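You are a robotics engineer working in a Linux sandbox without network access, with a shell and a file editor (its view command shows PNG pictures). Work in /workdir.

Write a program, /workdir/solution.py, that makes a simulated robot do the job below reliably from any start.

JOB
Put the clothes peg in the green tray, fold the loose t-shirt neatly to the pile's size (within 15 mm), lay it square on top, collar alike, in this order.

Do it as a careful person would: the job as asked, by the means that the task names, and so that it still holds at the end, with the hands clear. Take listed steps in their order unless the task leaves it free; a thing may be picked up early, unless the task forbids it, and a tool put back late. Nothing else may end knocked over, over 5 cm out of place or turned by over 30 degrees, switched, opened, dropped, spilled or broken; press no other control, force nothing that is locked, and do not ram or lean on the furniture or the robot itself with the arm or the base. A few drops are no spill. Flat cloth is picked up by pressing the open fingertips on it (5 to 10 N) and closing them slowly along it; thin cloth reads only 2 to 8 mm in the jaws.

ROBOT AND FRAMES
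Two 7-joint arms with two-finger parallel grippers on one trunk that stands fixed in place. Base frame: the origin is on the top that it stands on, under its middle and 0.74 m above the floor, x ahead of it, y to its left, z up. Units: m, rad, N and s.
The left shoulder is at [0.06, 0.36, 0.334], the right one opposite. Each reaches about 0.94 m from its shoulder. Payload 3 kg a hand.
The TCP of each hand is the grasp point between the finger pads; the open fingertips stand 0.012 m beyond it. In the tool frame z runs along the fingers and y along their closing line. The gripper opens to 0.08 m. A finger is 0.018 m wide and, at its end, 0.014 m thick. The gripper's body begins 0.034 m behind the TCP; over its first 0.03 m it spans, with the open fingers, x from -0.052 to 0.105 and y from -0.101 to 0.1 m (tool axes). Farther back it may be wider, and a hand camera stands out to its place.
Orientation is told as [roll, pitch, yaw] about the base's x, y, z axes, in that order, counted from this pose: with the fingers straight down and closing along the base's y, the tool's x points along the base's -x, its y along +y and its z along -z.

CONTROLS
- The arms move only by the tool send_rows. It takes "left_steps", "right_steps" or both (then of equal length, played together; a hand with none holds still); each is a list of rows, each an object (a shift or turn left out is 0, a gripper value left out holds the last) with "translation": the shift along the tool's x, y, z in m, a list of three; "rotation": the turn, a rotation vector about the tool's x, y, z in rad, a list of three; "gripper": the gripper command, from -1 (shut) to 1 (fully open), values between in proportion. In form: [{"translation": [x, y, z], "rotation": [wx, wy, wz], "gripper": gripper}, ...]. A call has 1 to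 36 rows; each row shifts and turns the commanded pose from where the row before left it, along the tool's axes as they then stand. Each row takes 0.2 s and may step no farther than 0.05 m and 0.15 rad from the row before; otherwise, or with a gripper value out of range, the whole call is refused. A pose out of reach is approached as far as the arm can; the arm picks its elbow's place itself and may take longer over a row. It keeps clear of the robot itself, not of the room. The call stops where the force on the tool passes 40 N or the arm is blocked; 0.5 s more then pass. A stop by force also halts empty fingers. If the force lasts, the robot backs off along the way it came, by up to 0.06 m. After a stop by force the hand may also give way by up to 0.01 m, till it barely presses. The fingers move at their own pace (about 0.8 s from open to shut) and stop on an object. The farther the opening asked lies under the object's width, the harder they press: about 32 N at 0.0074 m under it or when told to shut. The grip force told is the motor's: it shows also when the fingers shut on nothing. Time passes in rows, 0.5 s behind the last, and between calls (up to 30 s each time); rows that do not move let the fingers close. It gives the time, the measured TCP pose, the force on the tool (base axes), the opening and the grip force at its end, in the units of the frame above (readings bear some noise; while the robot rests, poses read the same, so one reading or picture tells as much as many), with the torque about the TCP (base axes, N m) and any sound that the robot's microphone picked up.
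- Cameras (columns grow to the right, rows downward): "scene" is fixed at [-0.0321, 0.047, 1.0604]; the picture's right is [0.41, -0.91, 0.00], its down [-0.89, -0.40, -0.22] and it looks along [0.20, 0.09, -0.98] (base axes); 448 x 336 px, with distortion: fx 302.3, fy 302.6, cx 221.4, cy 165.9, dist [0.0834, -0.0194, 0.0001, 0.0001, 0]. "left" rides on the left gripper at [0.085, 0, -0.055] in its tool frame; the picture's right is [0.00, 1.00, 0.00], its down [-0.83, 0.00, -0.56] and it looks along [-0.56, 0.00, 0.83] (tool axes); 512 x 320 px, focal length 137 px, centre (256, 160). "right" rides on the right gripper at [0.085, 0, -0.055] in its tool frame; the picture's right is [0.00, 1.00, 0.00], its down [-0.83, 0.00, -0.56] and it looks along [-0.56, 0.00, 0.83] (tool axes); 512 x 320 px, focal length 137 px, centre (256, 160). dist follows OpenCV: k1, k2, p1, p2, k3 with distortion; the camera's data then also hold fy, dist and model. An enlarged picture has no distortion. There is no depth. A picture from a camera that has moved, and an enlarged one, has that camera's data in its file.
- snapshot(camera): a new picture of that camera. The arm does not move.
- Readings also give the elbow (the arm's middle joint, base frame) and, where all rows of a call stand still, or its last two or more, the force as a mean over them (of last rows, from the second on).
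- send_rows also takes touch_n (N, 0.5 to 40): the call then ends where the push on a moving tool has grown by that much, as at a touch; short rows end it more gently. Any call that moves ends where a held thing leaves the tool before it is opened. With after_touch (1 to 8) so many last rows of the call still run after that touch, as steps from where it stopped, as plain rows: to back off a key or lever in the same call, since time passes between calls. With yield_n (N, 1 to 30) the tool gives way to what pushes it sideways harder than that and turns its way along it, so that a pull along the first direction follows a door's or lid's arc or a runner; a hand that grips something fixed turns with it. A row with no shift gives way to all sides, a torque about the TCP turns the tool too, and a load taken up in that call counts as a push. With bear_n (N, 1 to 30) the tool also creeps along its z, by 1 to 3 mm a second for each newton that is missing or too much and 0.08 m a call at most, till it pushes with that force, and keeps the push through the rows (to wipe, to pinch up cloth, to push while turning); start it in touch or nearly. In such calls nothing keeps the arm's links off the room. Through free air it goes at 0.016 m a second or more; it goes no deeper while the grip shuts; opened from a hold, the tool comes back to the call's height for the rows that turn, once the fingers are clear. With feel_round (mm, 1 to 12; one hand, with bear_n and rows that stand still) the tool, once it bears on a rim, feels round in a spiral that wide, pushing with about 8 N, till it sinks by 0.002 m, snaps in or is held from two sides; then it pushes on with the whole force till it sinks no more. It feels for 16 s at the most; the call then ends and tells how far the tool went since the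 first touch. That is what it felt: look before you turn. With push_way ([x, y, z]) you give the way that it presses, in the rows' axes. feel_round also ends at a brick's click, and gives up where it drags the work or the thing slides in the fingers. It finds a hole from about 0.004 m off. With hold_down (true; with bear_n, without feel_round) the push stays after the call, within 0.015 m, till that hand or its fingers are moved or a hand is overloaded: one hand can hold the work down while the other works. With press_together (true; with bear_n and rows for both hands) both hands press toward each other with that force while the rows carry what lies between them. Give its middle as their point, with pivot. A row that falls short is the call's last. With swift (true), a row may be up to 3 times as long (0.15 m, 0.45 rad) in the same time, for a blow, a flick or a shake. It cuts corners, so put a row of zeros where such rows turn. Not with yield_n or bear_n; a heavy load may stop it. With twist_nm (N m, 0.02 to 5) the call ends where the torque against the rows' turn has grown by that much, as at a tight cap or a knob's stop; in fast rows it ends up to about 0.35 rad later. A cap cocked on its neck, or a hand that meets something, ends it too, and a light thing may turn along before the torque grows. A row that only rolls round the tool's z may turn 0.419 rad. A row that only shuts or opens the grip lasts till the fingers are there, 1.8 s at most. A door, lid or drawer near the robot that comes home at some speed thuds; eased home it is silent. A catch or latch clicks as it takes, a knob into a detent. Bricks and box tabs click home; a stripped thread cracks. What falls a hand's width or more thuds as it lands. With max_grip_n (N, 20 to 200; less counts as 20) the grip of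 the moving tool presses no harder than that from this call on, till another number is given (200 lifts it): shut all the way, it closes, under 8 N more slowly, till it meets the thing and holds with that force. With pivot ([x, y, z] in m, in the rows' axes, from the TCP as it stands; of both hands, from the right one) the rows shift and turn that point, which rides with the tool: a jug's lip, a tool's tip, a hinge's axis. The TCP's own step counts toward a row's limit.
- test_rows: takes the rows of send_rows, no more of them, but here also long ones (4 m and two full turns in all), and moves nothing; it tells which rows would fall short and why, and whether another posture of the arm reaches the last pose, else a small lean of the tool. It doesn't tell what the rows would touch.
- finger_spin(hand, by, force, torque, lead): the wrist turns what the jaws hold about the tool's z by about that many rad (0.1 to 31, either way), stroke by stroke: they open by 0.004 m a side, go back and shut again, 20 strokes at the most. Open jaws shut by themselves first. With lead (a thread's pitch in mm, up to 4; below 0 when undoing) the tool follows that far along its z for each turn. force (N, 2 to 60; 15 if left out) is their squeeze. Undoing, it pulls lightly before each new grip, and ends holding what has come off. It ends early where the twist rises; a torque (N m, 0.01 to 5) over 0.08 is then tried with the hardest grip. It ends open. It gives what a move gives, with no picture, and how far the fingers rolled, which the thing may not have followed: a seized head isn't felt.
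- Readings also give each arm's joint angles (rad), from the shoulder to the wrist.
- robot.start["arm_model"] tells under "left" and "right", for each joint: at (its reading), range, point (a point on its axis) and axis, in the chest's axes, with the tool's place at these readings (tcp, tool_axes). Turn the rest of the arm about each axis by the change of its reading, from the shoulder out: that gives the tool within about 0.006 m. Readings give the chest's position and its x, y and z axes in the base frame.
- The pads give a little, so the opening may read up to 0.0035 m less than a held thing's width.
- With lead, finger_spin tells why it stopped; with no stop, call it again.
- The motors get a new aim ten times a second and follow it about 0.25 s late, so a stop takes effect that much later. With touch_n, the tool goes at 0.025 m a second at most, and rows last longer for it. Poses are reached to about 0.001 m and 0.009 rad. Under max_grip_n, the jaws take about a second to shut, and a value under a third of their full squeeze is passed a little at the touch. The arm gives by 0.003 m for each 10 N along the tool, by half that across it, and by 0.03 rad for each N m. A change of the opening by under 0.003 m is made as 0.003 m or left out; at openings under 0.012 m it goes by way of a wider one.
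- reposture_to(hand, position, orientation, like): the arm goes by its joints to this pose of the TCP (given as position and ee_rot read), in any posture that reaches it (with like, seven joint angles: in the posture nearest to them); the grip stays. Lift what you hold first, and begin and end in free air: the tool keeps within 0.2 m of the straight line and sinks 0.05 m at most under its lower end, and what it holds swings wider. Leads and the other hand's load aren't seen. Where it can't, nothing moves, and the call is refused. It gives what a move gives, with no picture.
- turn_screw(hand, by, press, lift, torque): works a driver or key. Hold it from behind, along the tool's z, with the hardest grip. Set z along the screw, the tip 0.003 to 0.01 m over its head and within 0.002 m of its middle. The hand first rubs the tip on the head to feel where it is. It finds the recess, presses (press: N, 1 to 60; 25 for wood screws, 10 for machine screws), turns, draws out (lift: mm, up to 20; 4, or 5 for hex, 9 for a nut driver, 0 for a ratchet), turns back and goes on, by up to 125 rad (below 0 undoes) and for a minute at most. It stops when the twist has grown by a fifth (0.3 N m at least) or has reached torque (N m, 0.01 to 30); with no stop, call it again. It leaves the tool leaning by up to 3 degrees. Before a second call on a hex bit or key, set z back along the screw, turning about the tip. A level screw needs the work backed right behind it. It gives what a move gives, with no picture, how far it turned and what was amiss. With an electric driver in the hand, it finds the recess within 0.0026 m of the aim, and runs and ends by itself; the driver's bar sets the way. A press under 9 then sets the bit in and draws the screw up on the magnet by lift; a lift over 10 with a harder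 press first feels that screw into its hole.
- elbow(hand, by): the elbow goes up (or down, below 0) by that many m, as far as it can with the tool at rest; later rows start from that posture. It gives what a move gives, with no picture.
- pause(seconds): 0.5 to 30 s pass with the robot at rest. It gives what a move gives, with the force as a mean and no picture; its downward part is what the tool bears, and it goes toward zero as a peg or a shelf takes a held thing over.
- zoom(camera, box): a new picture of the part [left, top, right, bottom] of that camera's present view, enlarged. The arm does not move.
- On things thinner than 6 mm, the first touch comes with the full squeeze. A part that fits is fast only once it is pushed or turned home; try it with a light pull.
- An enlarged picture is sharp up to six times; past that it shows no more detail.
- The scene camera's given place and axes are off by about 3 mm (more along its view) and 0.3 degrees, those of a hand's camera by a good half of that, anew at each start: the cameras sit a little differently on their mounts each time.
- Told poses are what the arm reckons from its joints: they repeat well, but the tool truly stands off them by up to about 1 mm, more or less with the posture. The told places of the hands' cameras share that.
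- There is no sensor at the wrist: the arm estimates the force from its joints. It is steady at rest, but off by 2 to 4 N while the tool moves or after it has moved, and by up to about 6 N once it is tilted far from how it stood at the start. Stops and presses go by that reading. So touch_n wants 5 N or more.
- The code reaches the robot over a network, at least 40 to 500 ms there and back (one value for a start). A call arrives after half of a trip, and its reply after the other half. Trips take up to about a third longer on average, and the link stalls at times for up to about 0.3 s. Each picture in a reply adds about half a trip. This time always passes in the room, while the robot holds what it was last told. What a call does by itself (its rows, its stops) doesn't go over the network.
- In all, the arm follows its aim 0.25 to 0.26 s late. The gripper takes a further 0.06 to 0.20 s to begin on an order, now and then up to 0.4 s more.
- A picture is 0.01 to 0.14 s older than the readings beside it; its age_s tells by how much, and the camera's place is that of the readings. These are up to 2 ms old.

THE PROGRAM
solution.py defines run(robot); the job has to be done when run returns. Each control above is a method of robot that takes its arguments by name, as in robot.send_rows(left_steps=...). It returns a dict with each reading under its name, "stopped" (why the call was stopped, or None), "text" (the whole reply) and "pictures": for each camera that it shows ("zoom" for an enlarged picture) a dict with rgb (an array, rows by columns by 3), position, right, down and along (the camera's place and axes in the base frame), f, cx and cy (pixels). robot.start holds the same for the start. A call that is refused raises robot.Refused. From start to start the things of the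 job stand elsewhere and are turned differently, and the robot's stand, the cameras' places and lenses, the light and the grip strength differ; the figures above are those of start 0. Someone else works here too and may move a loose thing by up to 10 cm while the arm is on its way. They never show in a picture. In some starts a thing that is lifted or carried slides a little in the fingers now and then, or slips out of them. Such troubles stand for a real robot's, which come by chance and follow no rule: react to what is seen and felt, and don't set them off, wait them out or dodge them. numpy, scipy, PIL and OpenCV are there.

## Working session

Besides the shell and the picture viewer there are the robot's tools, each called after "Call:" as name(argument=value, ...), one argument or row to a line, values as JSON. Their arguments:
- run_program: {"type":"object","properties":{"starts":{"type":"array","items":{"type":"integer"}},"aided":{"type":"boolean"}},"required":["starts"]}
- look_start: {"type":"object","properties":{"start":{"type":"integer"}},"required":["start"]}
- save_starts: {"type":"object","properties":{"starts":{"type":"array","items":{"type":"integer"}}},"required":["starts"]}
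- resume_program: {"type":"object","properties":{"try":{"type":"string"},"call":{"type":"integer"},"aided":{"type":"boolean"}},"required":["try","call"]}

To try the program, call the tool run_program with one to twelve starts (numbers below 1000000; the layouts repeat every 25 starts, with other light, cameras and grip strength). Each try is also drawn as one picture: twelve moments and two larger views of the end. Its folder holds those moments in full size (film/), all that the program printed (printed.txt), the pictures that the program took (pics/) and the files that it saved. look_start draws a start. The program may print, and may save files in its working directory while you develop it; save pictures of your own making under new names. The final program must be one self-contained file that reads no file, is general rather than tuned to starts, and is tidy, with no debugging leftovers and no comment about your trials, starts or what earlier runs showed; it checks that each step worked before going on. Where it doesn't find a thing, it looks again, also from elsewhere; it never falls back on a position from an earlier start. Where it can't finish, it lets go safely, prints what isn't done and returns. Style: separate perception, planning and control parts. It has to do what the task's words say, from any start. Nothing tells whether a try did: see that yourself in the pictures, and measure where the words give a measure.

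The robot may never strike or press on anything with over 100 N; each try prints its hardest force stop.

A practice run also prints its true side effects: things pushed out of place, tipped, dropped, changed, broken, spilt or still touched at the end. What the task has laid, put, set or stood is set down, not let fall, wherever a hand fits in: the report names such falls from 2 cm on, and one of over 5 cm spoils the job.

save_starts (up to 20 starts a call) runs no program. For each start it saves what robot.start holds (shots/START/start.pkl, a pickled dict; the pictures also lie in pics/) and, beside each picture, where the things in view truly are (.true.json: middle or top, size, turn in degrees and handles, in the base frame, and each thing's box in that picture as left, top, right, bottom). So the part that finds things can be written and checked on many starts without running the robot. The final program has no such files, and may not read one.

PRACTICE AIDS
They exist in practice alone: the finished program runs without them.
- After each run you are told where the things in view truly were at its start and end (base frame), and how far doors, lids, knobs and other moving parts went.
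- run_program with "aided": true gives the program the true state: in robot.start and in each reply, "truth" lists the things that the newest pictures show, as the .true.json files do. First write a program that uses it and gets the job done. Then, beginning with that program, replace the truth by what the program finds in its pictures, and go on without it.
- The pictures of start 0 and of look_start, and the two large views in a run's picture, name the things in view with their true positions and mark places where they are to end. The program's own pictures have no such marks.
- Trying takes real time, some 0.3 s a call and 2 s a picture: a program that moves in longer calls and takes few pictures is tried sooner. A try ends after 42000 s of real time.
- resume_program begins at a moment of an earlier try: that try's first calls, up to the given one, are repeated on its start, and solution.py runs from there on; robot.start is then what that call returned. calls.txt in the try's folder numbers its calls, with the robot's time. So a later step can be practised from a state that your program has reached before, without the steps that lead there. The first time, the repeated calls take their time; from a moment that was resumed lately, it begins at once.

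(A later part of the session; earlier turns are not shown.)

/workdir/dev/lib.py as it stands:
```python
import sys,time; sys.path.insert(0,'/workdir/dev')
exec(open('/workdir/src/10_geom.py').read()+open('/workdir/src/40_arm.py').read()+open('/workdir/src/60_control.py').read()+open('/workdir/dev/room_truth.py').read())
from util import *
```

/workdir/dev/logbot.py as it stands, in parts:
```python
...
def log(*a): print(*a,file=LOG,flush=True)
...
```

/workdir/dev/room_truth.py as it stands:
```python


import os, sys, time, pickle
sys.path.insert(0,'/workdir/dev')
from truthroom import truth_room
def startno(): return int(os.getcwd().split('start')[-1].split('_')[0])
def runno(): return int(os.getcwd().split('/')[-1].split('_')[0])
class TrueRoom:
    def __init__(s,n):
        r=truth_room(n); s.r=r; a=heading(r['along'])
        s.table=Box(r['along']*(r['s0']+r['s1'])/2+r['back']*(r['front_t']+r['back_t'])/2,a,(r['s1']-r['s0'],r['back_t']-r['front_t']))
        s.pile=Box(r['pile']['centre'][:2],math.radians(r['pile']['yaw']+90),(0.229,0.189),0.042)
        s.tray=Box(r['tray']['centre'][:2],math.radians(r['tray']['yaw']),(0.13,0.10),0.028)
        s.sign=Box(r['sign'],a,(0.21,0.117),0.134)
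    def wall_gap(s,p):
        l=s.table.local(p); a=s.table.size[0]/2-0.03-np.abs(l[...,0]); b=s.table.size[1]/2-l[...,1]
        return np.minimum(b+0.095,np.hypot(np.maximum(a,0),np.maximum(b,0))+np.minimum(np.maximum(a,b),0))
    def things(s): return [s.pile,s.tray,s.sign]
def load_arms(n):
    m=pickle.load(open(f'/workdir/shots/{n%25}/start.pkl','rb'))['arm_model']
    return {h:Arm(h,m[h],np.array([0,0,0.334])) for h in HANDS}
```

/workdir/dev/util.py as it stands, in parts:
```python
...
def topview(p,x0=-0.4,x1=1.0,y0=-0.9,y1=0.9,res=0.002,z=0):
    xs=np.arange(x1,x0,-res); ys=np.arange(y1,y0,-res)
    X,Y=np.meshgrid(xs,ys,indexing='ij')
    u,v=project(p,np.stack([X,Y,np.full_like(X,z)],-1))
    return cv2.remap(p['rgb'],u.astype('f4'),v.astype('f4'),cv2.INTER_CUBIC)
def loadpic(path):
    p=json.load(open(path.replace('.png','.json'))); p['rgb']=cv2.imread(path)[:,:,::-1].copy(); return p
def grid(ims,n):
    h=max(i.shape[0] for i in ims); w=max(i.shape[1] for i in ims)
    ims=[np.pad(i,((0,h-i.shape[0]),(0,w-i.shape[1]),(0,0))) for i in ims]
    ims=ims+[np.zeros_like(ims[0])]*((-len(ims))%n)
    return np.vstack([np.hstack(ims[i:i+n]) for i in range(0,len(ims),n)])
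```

Call:
run_program(
  starts=[212,213,214,215,216,217,218,219,220,221,223,224],
)

```text
start 212: the program ran to its end; ended at 47 s after 24 calls; force stops 0; side effects: none; picture: runs/030_start212/film.png
truly, at the start (base frame, m): clothes peg middle [0.126, 0.004, 0.007], turned -87.0 degrees; green tray top [0.411, 0.49, 0.004], turned 169.0 degrees; orange t-shirt middle [0.236, 0.111, 0.022], its own corners (two of the hem, then the upper outer ends) [[0.292, 0.105, 0.003], [0.23, 0.108, 0.002], [0.24, 0.181, 0.001], [0.215, -0.01, 0.002]], the middle of its top edge [0.179, 0.104, 0.002], 22% lying open; folded orange t-shirt middle [0.54, 0.268, 0.031], turned 59.0 degrees; folded orange t-shirt middle [0.53, 0.276, 0.01], turned 56.0 degrees; green tray middle [0.411, 0.49, 0.014], turned 79.0 degrees; price sign middle [0.291, 0.657, 0.067], turned 45.0 degrees
truly, at the end (base frame, m): clothes peg middle [0.126, 0.004, 0.007], turned -87.0 degrees; green tray top [0.411, 0.49, 0.004], turned 169.0 degrees; orange t-shirt middle [0.236, 0.111, 0.022], its own corners (two of the hem, then the upper outer ends) [[0.292, 0.105, 0.003], [0.23, 0.108, 0.002], [0.24, 0.181, 0.001], [0.215, -0.01, 0.002]], the middle of its top edge [0.179, 0.104, 0.002], 22% lying open

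start 213: the program ran to its end; ended at 54 s after 23 calls; force stops 0; side effects: none; picture: runs/030_start213/film.png
truly, at the start (base frame, m): clothes peg middle [0.12, 0.08, 0.007], turned -98.0 degrees; green tray top [0.399, 0.535, 0.004], turned 166.0 degrees; orange t-shirt middle [0.35, 0.151, 0.022], its own corners (two of the hem, then the upper outer ends) [[0.403, 0.135, 0.003], [0.343, 0.149, 0.002], [0.367, 0.219, 0.001], [0.306, 0.036, 0.002]], the middle of its top edge [0.292, 0.155, 0.002], 22% lying open; green tray middle [0.399, 0.535, 0.014], turned 76.0 degrees; folded orange t-shirt middle [0.661, 0.374, 0.031], turned 66.0 degrees; folded orange t-shirt middle [0.653, 0.384, 0.01], turned 63.0 degrees; price sign middle [0.362, 0.727, 0.067], turned 45.0 degrees
truly, at the end (base frame, m): clothes peg middle [0.12, 0.08, 0.007], turned -98.0 degrees; green tray top [0.399, 0.535, 0.004], turned 166.0 degrees; orange t-shirt middle [0.35, 0.151, 0.022], its own corners (two of the hem, then the upper outer ends) [[0.403, 0.135, 0.003], [0.343, 0.149, 0.002], [0.367, 0.219, 0.001], [0.306, 0.036, 0.002]], the middle of its top edge [0.292, 0.155, 0.002], 22% lying open

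start 214: the program ran to its end; ended at 42 s after 23 calls; force stops 0; side effects: none; picture: runs/030_start214/film.png
truly, at the start (base frame, m): clothes peg middle [0.128, 0.138, 0.007], turned 176.0 degrees; green tray top [0.35, 0.49, 0.004], turned 132.0 degrees; orange t-shirt middle [0.34, 0.232, 0.022], its own corners (two of the hem, then the upper outer ends) [[0.391, 0.254, 0.003], [0.336, 0.226, 0.002], [0.308, 0.294, 0.001], [0.382, 0.116, 0.002]], the middle of its top edge [0.293, 0.197, 0.002], 22% lying open; green tray middle [0.35, 0.49, 0.014], turned 42.0 degrees; folded orange t-shirt middle [0.666, 0.378, 0.031], turned 61.0 degrees; price sign middle [0.362, 0.727, 0.067], turned 45.0 degrees; folded orange t-shirt middle [0.656, 0.387, 0.01], turned 59.0 degrees
truly, at the end (base frame, m): clothes peg middle [0.128, 0.138, 0.007], turned 176.0 degrees; green tray top [0.35, 0.49, 0.004], turned 132.0 degrees; orange t-shirt middle [0.34, 0.232, 0.022], its own corners (two of the hem, then the upper outer ends) [[0.391, 0.254, 0.003], [0.336, 0.226, 0.002], [0.308, 0.294, 0.001], [0.382, 0.116, 0.002]], the middle of its top edge [0.293, 0.197, 0.002], 22% lying open

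start 215: the program ran to its end; ended at 42 s after 21 calls; force stops 0; side effects: none; picture: runs/030_start215/film.png
truly, at the start (base frame, m): clothes peg middle [0.102, -0.216, 0.007], turned 77.0 degrees; green tray top [0.606, -0.293, 0.004], turned 49.0 degrees; orange t-shirt middle [0.329, -0.349, 0.022], its own corners (two of the hem, then the upper outer ends) [[0.323, -0.404, 0.003], [0.326, -0.342, 0.002], [0.399, -0.353, 0.001], [0.208, -0.327, 0.002]], the middle of its top edge [0.323, -0.292, 0.002], 22% lying open; folded orange t-shirt middle [0.446, -0.625, 0.031], turned -40.0 degrees; folded orange t-shirt middle [0.458, -0.618, 0.01], turned -42.0 degrees; green tray middle [0.606, -0.293, 0.014], turned -41.0 degrees
truly, at the end (base frame, m): clothes peg middle [0.102, -0.216, 0.007], turned 77.0 degrees; green tray top [0.606, -0.293, 0.004], turned 49.0 degrees; orange t-shirt middle [0.329, -0.349, 0.022], its own corners (two of the hem, then the upper outer ends) [[0.323, -0.404, 0.003], [0.326, -0.342, 0.002], [0.399, -0.353, 0.001], [0.208, -0.327, 0.002]], the middle of its top edge [0.323, -0.292, 0.002], 22% lying open

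start 216: the program ran to its end; ended at 42 s after 23 calls; force stops 0; side effects: none; picture: runs/030_start216/film.png
truly, at the start (base frame, m): clothes peg middle [0.126, 0.032, 0.007], turned 113.0 degrees; green tray top [0.393, 0.509, 0.004], turned 130.0 degrees; orange t-shirt middle [0.379, 0.208, 0.022], its own corners (two of the hem, then the upper outer ends) [[0.434, 0.201, 0.003], [0.372, 0.205, 0.002], [0.383, 0.278, 0.001], [0.356, 0.087, 0.002]], the middle of its top edge [0.321, 0.202, 0.002], 22% lying open; green tray middle [0.393, 0.509, 0.014], turned 40.0 degrees; folded orange t-shirt middle [0.608, 0.354, 0.031], turned 28.0 degrees; folded orange t-shirt middle [0.61, 0.365, 0.01], turned 25.0 degrees; price sign middle [0.362, 0.727, 0.067], turned 45.0 degrees
truly, at the end (base frame, m): clothes peg middle [0.126, 0.032, 0.007], turned 113.0 degrees; green tray top [0.393, 0.509, 0.004], turned 130.0 degrees; orange t-shirt middle [0.379, 0.208, 0.022], its own corners (two of the hem, then the upper outer ends) [[0.434, 0.201, 0.003], [0.372, 0.205, 0.002], [0.383, 0.278, 0.001], [0.356, 0.087, 0.002]], the middle of its top edge [0.321, 0.202, 0.002], 22% lying open

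start 217: the program ran to its end; ended at 51 s after 23 calls; force stops 0; side effects: none; picture: runs/030_start217/film.png
truly, at the start (base frame, m): clothes peg middle [0.107, -0.031, 0.007], turned 49.0 degrees; green tray top [0.36, 0.513, 0.004], turned 131.0 degrees; orange t-shirt middle [0.3, 0.244, 0.022], its own corners (two of the hem, then the upper outer ends) [[0.353, 0.228, 0.003], [0.293, 0.242, 0.002], [0.316, 0.312, 0.001], [0.256, 0.128, 0.002]], the middle of its top edge [0.242, 0.248, 0.002], 22% lying open; green tray middle [0.36, 0.513, 0.014], turned 41.0 degrees; price sign middle [0.362, 0.727, 0.067], turned 45.0 degrees; folded orange t-shirt middle [0.582, 0.318, 0.031], turned 58.0 degrees; folded orange t-shirt middle [0.572, 0.327, 0.01], turned 55.0 degrees
truly, at the end (base frame, m): clothes peg middle [0.107, -0.031, 0.007], turned 49.0 degrees; green tray top [0.36, 0.513, 0.004], turned 131.0 degrees; orange t-shirt middle [0.3, 0.244, 0.022], its own corners (two of the hem, then the upper outer ends) [[0.353, 0.228, 0.003], [0.293, 0.242, 0.002], [0.316, 0.312, 0.001], [0.256, 0.128, 0.002]], the middle of its top edge [0.242, 0.248, 0.002], 22% lying open; price sign middle [0.362, 0.727, 0.067], turned 45.0 degrees; green tray middle [0.36, 0.513, 0.014], turned 41.0 degrees

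start 218: the program ran to its end; ended at 47 s after 23 calls; force stops 0; side effects: none; picture: runs/030_start218/film.png
truly, at the start (base frame, m): clothes peg middle [0.108, 0.188, 0.007], turned -19.0 degrees; green tray top [0.438, 0.564, 0.004], turned 117.0 degrees; orange t-shirt middle [0.375, 0.156, 0.022], its own corners (two of the hem, then the upper outer ends) [[0.427, 0.176, 0.003], [0.371, 0.15, 0.002], [0.347, 0.22, 0.001], [0.411, 0.038, 0.002]], the middle of its top edge [0.327, 0.124, 0.002], 21% lying open; green tray middle [0.438, 0.564, 0.014], turned 27.0 degrees; folded orange t-shirt middle [0.594, 0.336, 0.031], turned 25.0 degrees; folded orange t-shirt middle [0.595, 0.346, 0.01], turned 22.0 degrees; price sign middle [0.362, 0.727, 0.067], turned 45.0 degrees
truly, at the end (base frame, m): clothes peg middle [0.108, 0.188, 0.007], turned -19.0 degrees; green tray top [0.438, 0.564, 0.004], turned 117.0 degrees; orange t-shirt middle [0.375, 0.156, 0.022], its own corners (two of the hem, then the upper outer ends) [[0.427, 0.176, 0.003], [0.371, 0.15, 0.002], [0.347, 0.22, 0.001], [0.411, 0.038, 0.002]], the middle of its top edge [0.327, 0.124, 0.002], 21% lying open

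start 219: the program ran to its end; ended at 46 s after 23 calls; force stops 0; side effects: none; picture: runs/030_start219/film.png
truly, at the start (base frame, m): clothes peg middle [0.123, 0.193, 0.007], turned -162.0 degrees; green tray top [0.367, 0.478, 0.004], turned 166.0 degrees; orange t-shirt middle [0.397, 0.191, 0.022], its own corners (two of the hem, then the upper outer ends) [[0.451, 0.203, 0.003], [0.391, 0.187, 0.002], [0.379, 0.259, 0.001], [0.414, 0.069, 0.002]], the middle of its top edge [0.344, 0.167, 0.002], 22% lying open; green tray middle [0.367, 0.478, 0.014], turned 76.0 degrees; price sign middle [0.362, 0.727, 0.067], turned 45.0 degrees; folded orange t-shirt middle [0.656, 0.364, 0.031], turned 64.0 degrees; folded orange t-shirt middle [0.647, 0.374, 0.01], turned 61.0 degrees
truly, at the end (base frame, m): clothes peg middle [0.123, 0.193, 0.007], turned -162.0 degrees; green tray top [0.367, 0.478, 0.004], turned 166.0 degrees; orange t-shirt middle [0.397, 0.191, 0.022], its own corners (two of the hem, then the upper outer ends) [[0.451, 0.203, 0.003], [0.391, 0.187, 0.002], [0.379, 0.259, 0.001], [0.414, 0.069, 0.002]], the middle of its top edge [0.344, 0.167, 0.002], 22% lying open

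start 220: the program ran to its end; ended at 38 s after 21 calls; force stops 0; side effects: none; picture: runs/030_start220/film.png
truly, at the start (base frame, m): clothes peg middle [0.127, -0.091, 0.007], turned -62.0 degrees; green tray top [0.394, 0.479, 0.004], turned 143.0 degrees; orange t-shirt middle [0.24, 0.086, 0.022], its own corners (two of the hem, then the upper outer ends) [[0.291, 0.108, 0.003], [0.235, 0.08, 0.002], [0.209, 0.149, 0.001], [0.28, -0.03, 0.002]], the middle of its top edge [0.193, 0.052, 0.002], 22% lying open; folded orange t-shirt middle [0.536, 0.256, 0.031], turned 36.0 degrees; price sign middle [0.291, 0.657, 0.067], turned 45.0 degrees; folded orange t-shirt middle [0.54, 0.273, 0.01], turned 33.0 degrees; green tray middle [0.394, 0.479, 0.014], turned 53.0 degrees
truly, at the end (base frame, m): clothes peg middle [0.127, -0.091, 0.007], turned -62.0 degrees; green tray top [0.394, 0.479, 0.004], turned 143.0 degrees; orange t-shirt middle [0.24, 0.086, 0.022], its own corners (two of the hem, then the upper outer ends) [[0.291, 0.108, 0.003], [0.235, 0.08, 0.002], [0.209, 0.149, 0.001], [0.28, -0.03, 0.002]], the middle of its top edge [0.193, 0.052, 0.002], 22% lying open

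start 221: the program ran to its end; ended at 41 s after 22 calls; force stops 0; side effects: none; picture: runs/030_start221/film.png
truly, at the start (base frame, m): clothes peg middle [0.188, -0.034, 0.007], turned 89.0 degrees; green tray top [0.656, -0.362, 0.004], turned 31.0 degrees; orange t-shirt middle [0.36, -0.34, 0.022], its own corners (two of the hem, then the upper outer ends) [[0.337, -0.391, 0.003], [0.359, -0.333, 0.002], [0.426, -0.365, 0.001], [0.251, -0.283, 0.002]], the middle of its top edge [0.372, -0.284, 0.002], 22% lying open; green tray middle [0.656, -0.362, 0.014], turned -59.0 degrees; folded orange t-shirt middle [0.475, -0.605, 0.031], turned -59.0 degrees; price sign middle [0.833, -0.326, 0.067], turned -45.0 degrees; folded orange t-shirt middle [0.488, -0.608, 0.01], turned -61.0 degrees
truly, at the end (base frame, m): clothes peg middle [0.188, -0.034, 0.007], turned 89.0 degrees; green tray top [0.656, -0.362, 0.004], turned 31.0 degrees; orange t-shirt middle [0.36, -0.34, 0.022], its own corners (two of the hem, then the upper outer ends) [[0.337, -0.391, 0.003], [0.359, -0.333, 0.002], [0.426, -0.365, 0.001], [0.251, -0.283, 0.002]], the middle of its top edge [0.372, -0.284, 0.002], 22% lying open

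start 223: the program ran to its end; ended at 45 s after 22 calls; force stops 0; side effects: none; picture: runs/030_start223/film.png
truly, at the start (base frame, m): clothes peg middle [0.176, 0.011, 0.007], turned 108.0 degrees; green tray top [0.518, -0.311, 0.004], turned 36.0 degrees; orange t-shirt middle [0.264, -0.181, 0.022], its own corners (two of the hem, then the upper outer ends) [[0.287, -0.232, 0.003], [0.258, -0.177, 0.002], [0.326, -0.149, 0.001], [0.149, -0.225, 0.002]], the middle of its top edge [0.229, -0.135, 0.002], 22% lying open; folded orange t-shirt middle [0.318, -0.427, 0.031], turned -46.0 degrees; folded orange t-shirt middle [0.332, -0.427, 0.01], turned -49.0 degrees; price sign middle [0.727, -0.22, 0.067], turned -45.0 degrees; green tray middle [0.518, -0.311, 0.014], turned -54.0 degrees
truly, at the end (base frame, m): clothes peg middle [0.176, 0.011, 0.007], turned 108.0 degrees; green tray top [0.518, -0.311, 0.004], turned 36.0 degrees; orange t-shirt middle [0.264, -0.181, 0.022], its own corners (two of the hem, then the upper outer ends) [[0.287, -0.232, 0.003], [0.258, -0.177, 0.002], [0.326, -0.149, 0.001], [0.149, -0.225, 0.002]], the middle of its top edge [0.229, -0.135, 0.002], 22% lying open; folded orange t-shirt middle [0.318, -0.427, 0.031], turned -46.0 degrees; folded orange t-shirt middle [0.332, -0.427, 0.01], turned -49.0 degrees

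start 224: the program ran to its end; ended at 44 s after 21 calls; force stops 0; side effects: none; picture: runs/030_start224/film.png
truly, at the start (base frame, m): clothes peg middle [0.206, 0.084, 0.007], turned -26.0 degrees; green tray top [0.418, -0.244, 0.004], turned 43.0 degrees; orange t-shirt middle [0.16, -0.132, 0.022], its own corners (two of the hem, then the upper outer ends) [[0.152, -0.187, 0.003], [0.157, -0.126, 0.002], [0.23, -0.139, 0.001], [0.04, -0.106, 0.002]], the middle of its top edge [0.156, -0.075, 0.002], 22% lying open; folded orange t-shirt middle [0.283, -0.438, 0.031], turned -47.0 degrees; price sign middle [0.657, -0.15, 0.067], turned -45.0 degrees; folded orange t-shirt middle [0.297, -0.439, 0.01], turned -50.0 degrees; green tray middle [0.418, -0.244, 0.014], turned -47.0 degrees
truly, at the end (base frame, m): clothes peg middle [0.206, 0.084, 0.007], turned -26.0 degrees; green tray top [0.418, -0.244, 0.004], turned 43.0 degrees; orange t-shirt middle [0.16, -0.132, 0.022], its own corners (two of the hem, then the upper outer ends) [[0.152, -0.187, 0.003], [0.157, -0.126, 0.002], [0.23, -0.139, 0.001], [0.04, -0.106, 0.002]], the middle of its top edge [0.156, -0.075, 0.002], 22% lying open; folded orange t-shirt middle [0.283, -0.438, 0.031], turned -47.0 degrees; folded orange t-shirt middle [0.297, -0.439, 0.01], turned -50.0 degrees; green tray middle [0.418, -0.244, 0.014], turned -47.0 degrees; price sign middle [0.657, -0.15, 0.067], turned -45.0 degrees
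```

```bash
cd /workdir/dev && cat >> lib.py <<'E'
import glob,re
def surveys():
    for d in sorted(glob.glob('/workdir/runs/029_*')+glob.glob('/workdir/runs/030_*')):
        n=int(d.split('start')[-1]); f=sorted(glob.glob(d+'/pics/*.png'))
        looks={m[0]:loadpic(glob.glob(d+'/pics/%03d_zoom.png'%int(m[1]))[0]) for m in re.findall(r'LOOK (\w+) (\d+)',open(d+'/log.txt').read())}
        yield n,[loadpic(x) for x in f if int(x.split('/')[-1][:3])<10],looks
E
python - <<'E'
from lib import *
ims=[];cl={k:[] for k in ('pile','tray','peg','heap')}
for n,pics,looks in surveys():
    st=np.array([topview(p,-0.7,1.2,-1.1,1.1,0.007).astype('f4') for p in pics]); st[st.sum(-1)==0]=np.nan
    import warnings; warnings.simplefilter('ignore')
    ims.append(np.nan_to_num(np.nanmedian(st,0)).astype('u1')[:,:,::-1]); R=TrueRoom(n)
    for k,c,hf,z in (('pile',R.pile.centre,0.17,0.035),('tray',R.tray.centre,0.1,0.02),('peg',R.r['peg']['centre'],0.1,0.01),('heap',R.r['heap']['centre'],0.17,0.005)):
        cl[k].append(topview(looks[k],c[0]-hf,c[0]+hf,c[1]-hf,c[1]+hf,hf/(130 if hf>0.15 else 65),z)[:,:,::-1])
cv2.imwrite('a.png',grid(ims,6)); cv2.imwrite('b.png',grid(cl['pile'],6)); cv2.imwrite('c.png',grid(cl['tray']+cl['peg'],12)); cv2.imwrite('d.png',grid(cl['heap'],6))
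E
```

```text
Traceback (most recent call last):
  File "<stdin>", line 3, in <module>
  File "/workdir/dev/lib.py", line 8, in surveys
    looks={m[0]:loadpic(glob.glob(d+'/pics/%03d_zoom.png'%int(m[1]))[0]) for m in re.findall(r'LOOK (\w+) (\d+)',open(d+'/log.txt').read())}
                        ~~~~~~~~~~~~~~~~~~~~~~~~~~~~~~~~~~~~~~~~~~~~^^^
IndexError: list index out of range
```

View /workdir/dev/a.png

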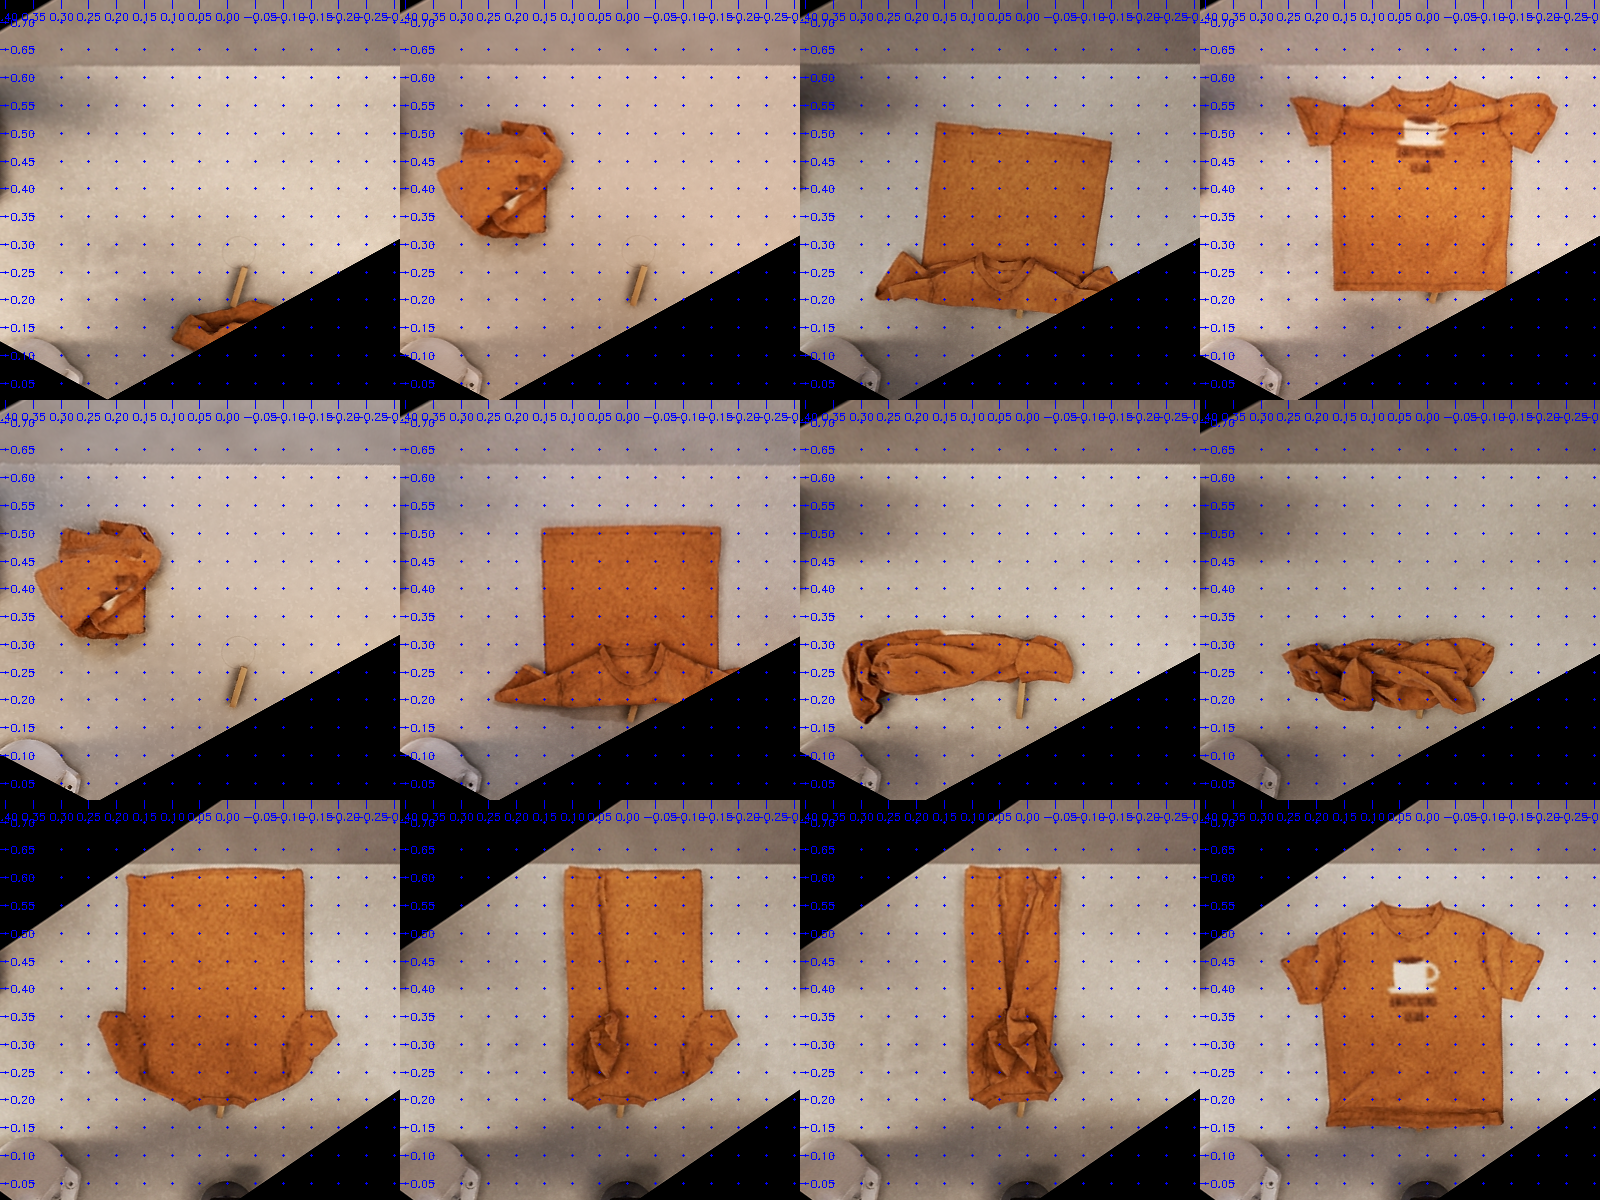

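View /workdir/dev/b.png

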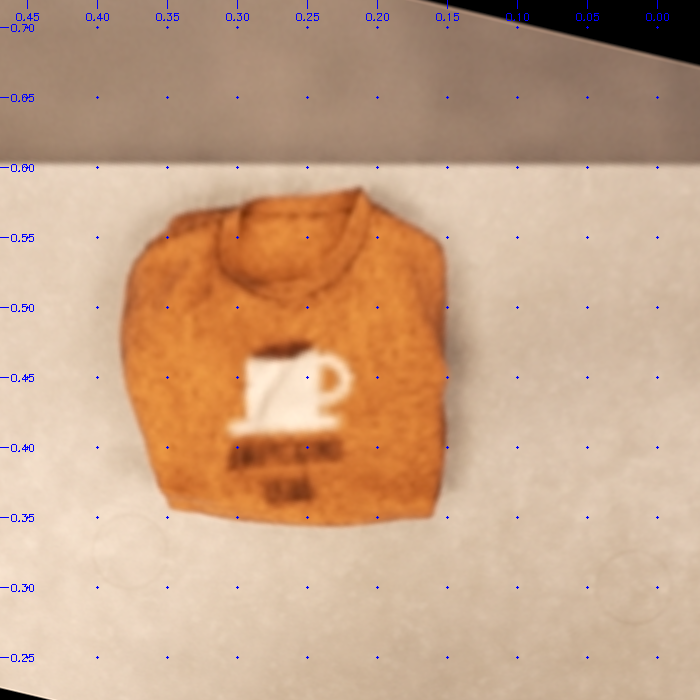

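View /workdir/dev/c.png

```text
The path /workdir/dev/c.png does not exist. Please provide a valid path.
```

View /workdir/dev/d.png

```text
The path /workdir/dev/d.png does not exist. Please provide a valid path.
```

```bash
cd /workdir/dev && grep -h REFUSED ../runs/029_*/log.txt ../runs/030_*/log.txt | cut -c1-200 | sort | uniq -c | sort -rn | head; grep -c REFUSED ../runs/029_*/log.txt ../runs/030_*/log.txt | grep -v ':0'; python - <<'E'
s=open('lib.py').read()
i=s.index("        looks="); j=s.index("        yield")
s=s[:i]+"        looks=dict(zip(('pile','tray','peg','heap'),[loadpic(x) for x in f if 'zoom' in x]))\n"+s[j:]
open('lib.py','w').write(s)
E
python - <<'E'
from lib import *
ims=[];cl={k:[] for k in ('pile','tray','peg','heap')}
for n,pics,looks in surveys():
    st=np.array([topview(p,-0.7,1.2,-1.1,1.1,0.007).astype('f4') for p in pics]); st[st.sum(-1)==0]=np.nan
    import warnings; warnings.simplefilter('ignore')
    ims.append(np.nan_to_num(np.nanmedian(st,0)).astype('u1')[:,:,::-1]); R=TrueRoom(n)
    for k,c,hf,z in (('pile',R.pile.centre,0.17,0.035),('tray',R.tray.centre,0.1,0.02),('peg',R.r['peg']['centre'],0.1,0.01),('heap',R.r['heap']['centre'],0.17,0.005)):
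        cl[k].append(topview(looks[k],c[0]-hf,c[0]+hf,c[1]-hf,c[1]+hf,hf/(130 if hf>0.15 else 65),z)[:,:,::-1])
cv2.imwrite('a.png',grid(ims,6)); cv2.imwrite('b.png',grid(cl['pile'],6)); cv2.imwrite('c.png',grid(cl['tray']+cl['peg'],12)); cv2.imwrite('d.png',grid(cl['heap'],6))
E
```

```text
      5 #11 reposture_to REFUSED it found no way there; nothing moved
../runs/029_start200/log.txt:1
../runs/029_start202/log.txt:1
../runs/029_start203/log.txt:1
../runs/029_start206/log.txt:1
../runs/030_start212/log.txt:1
```

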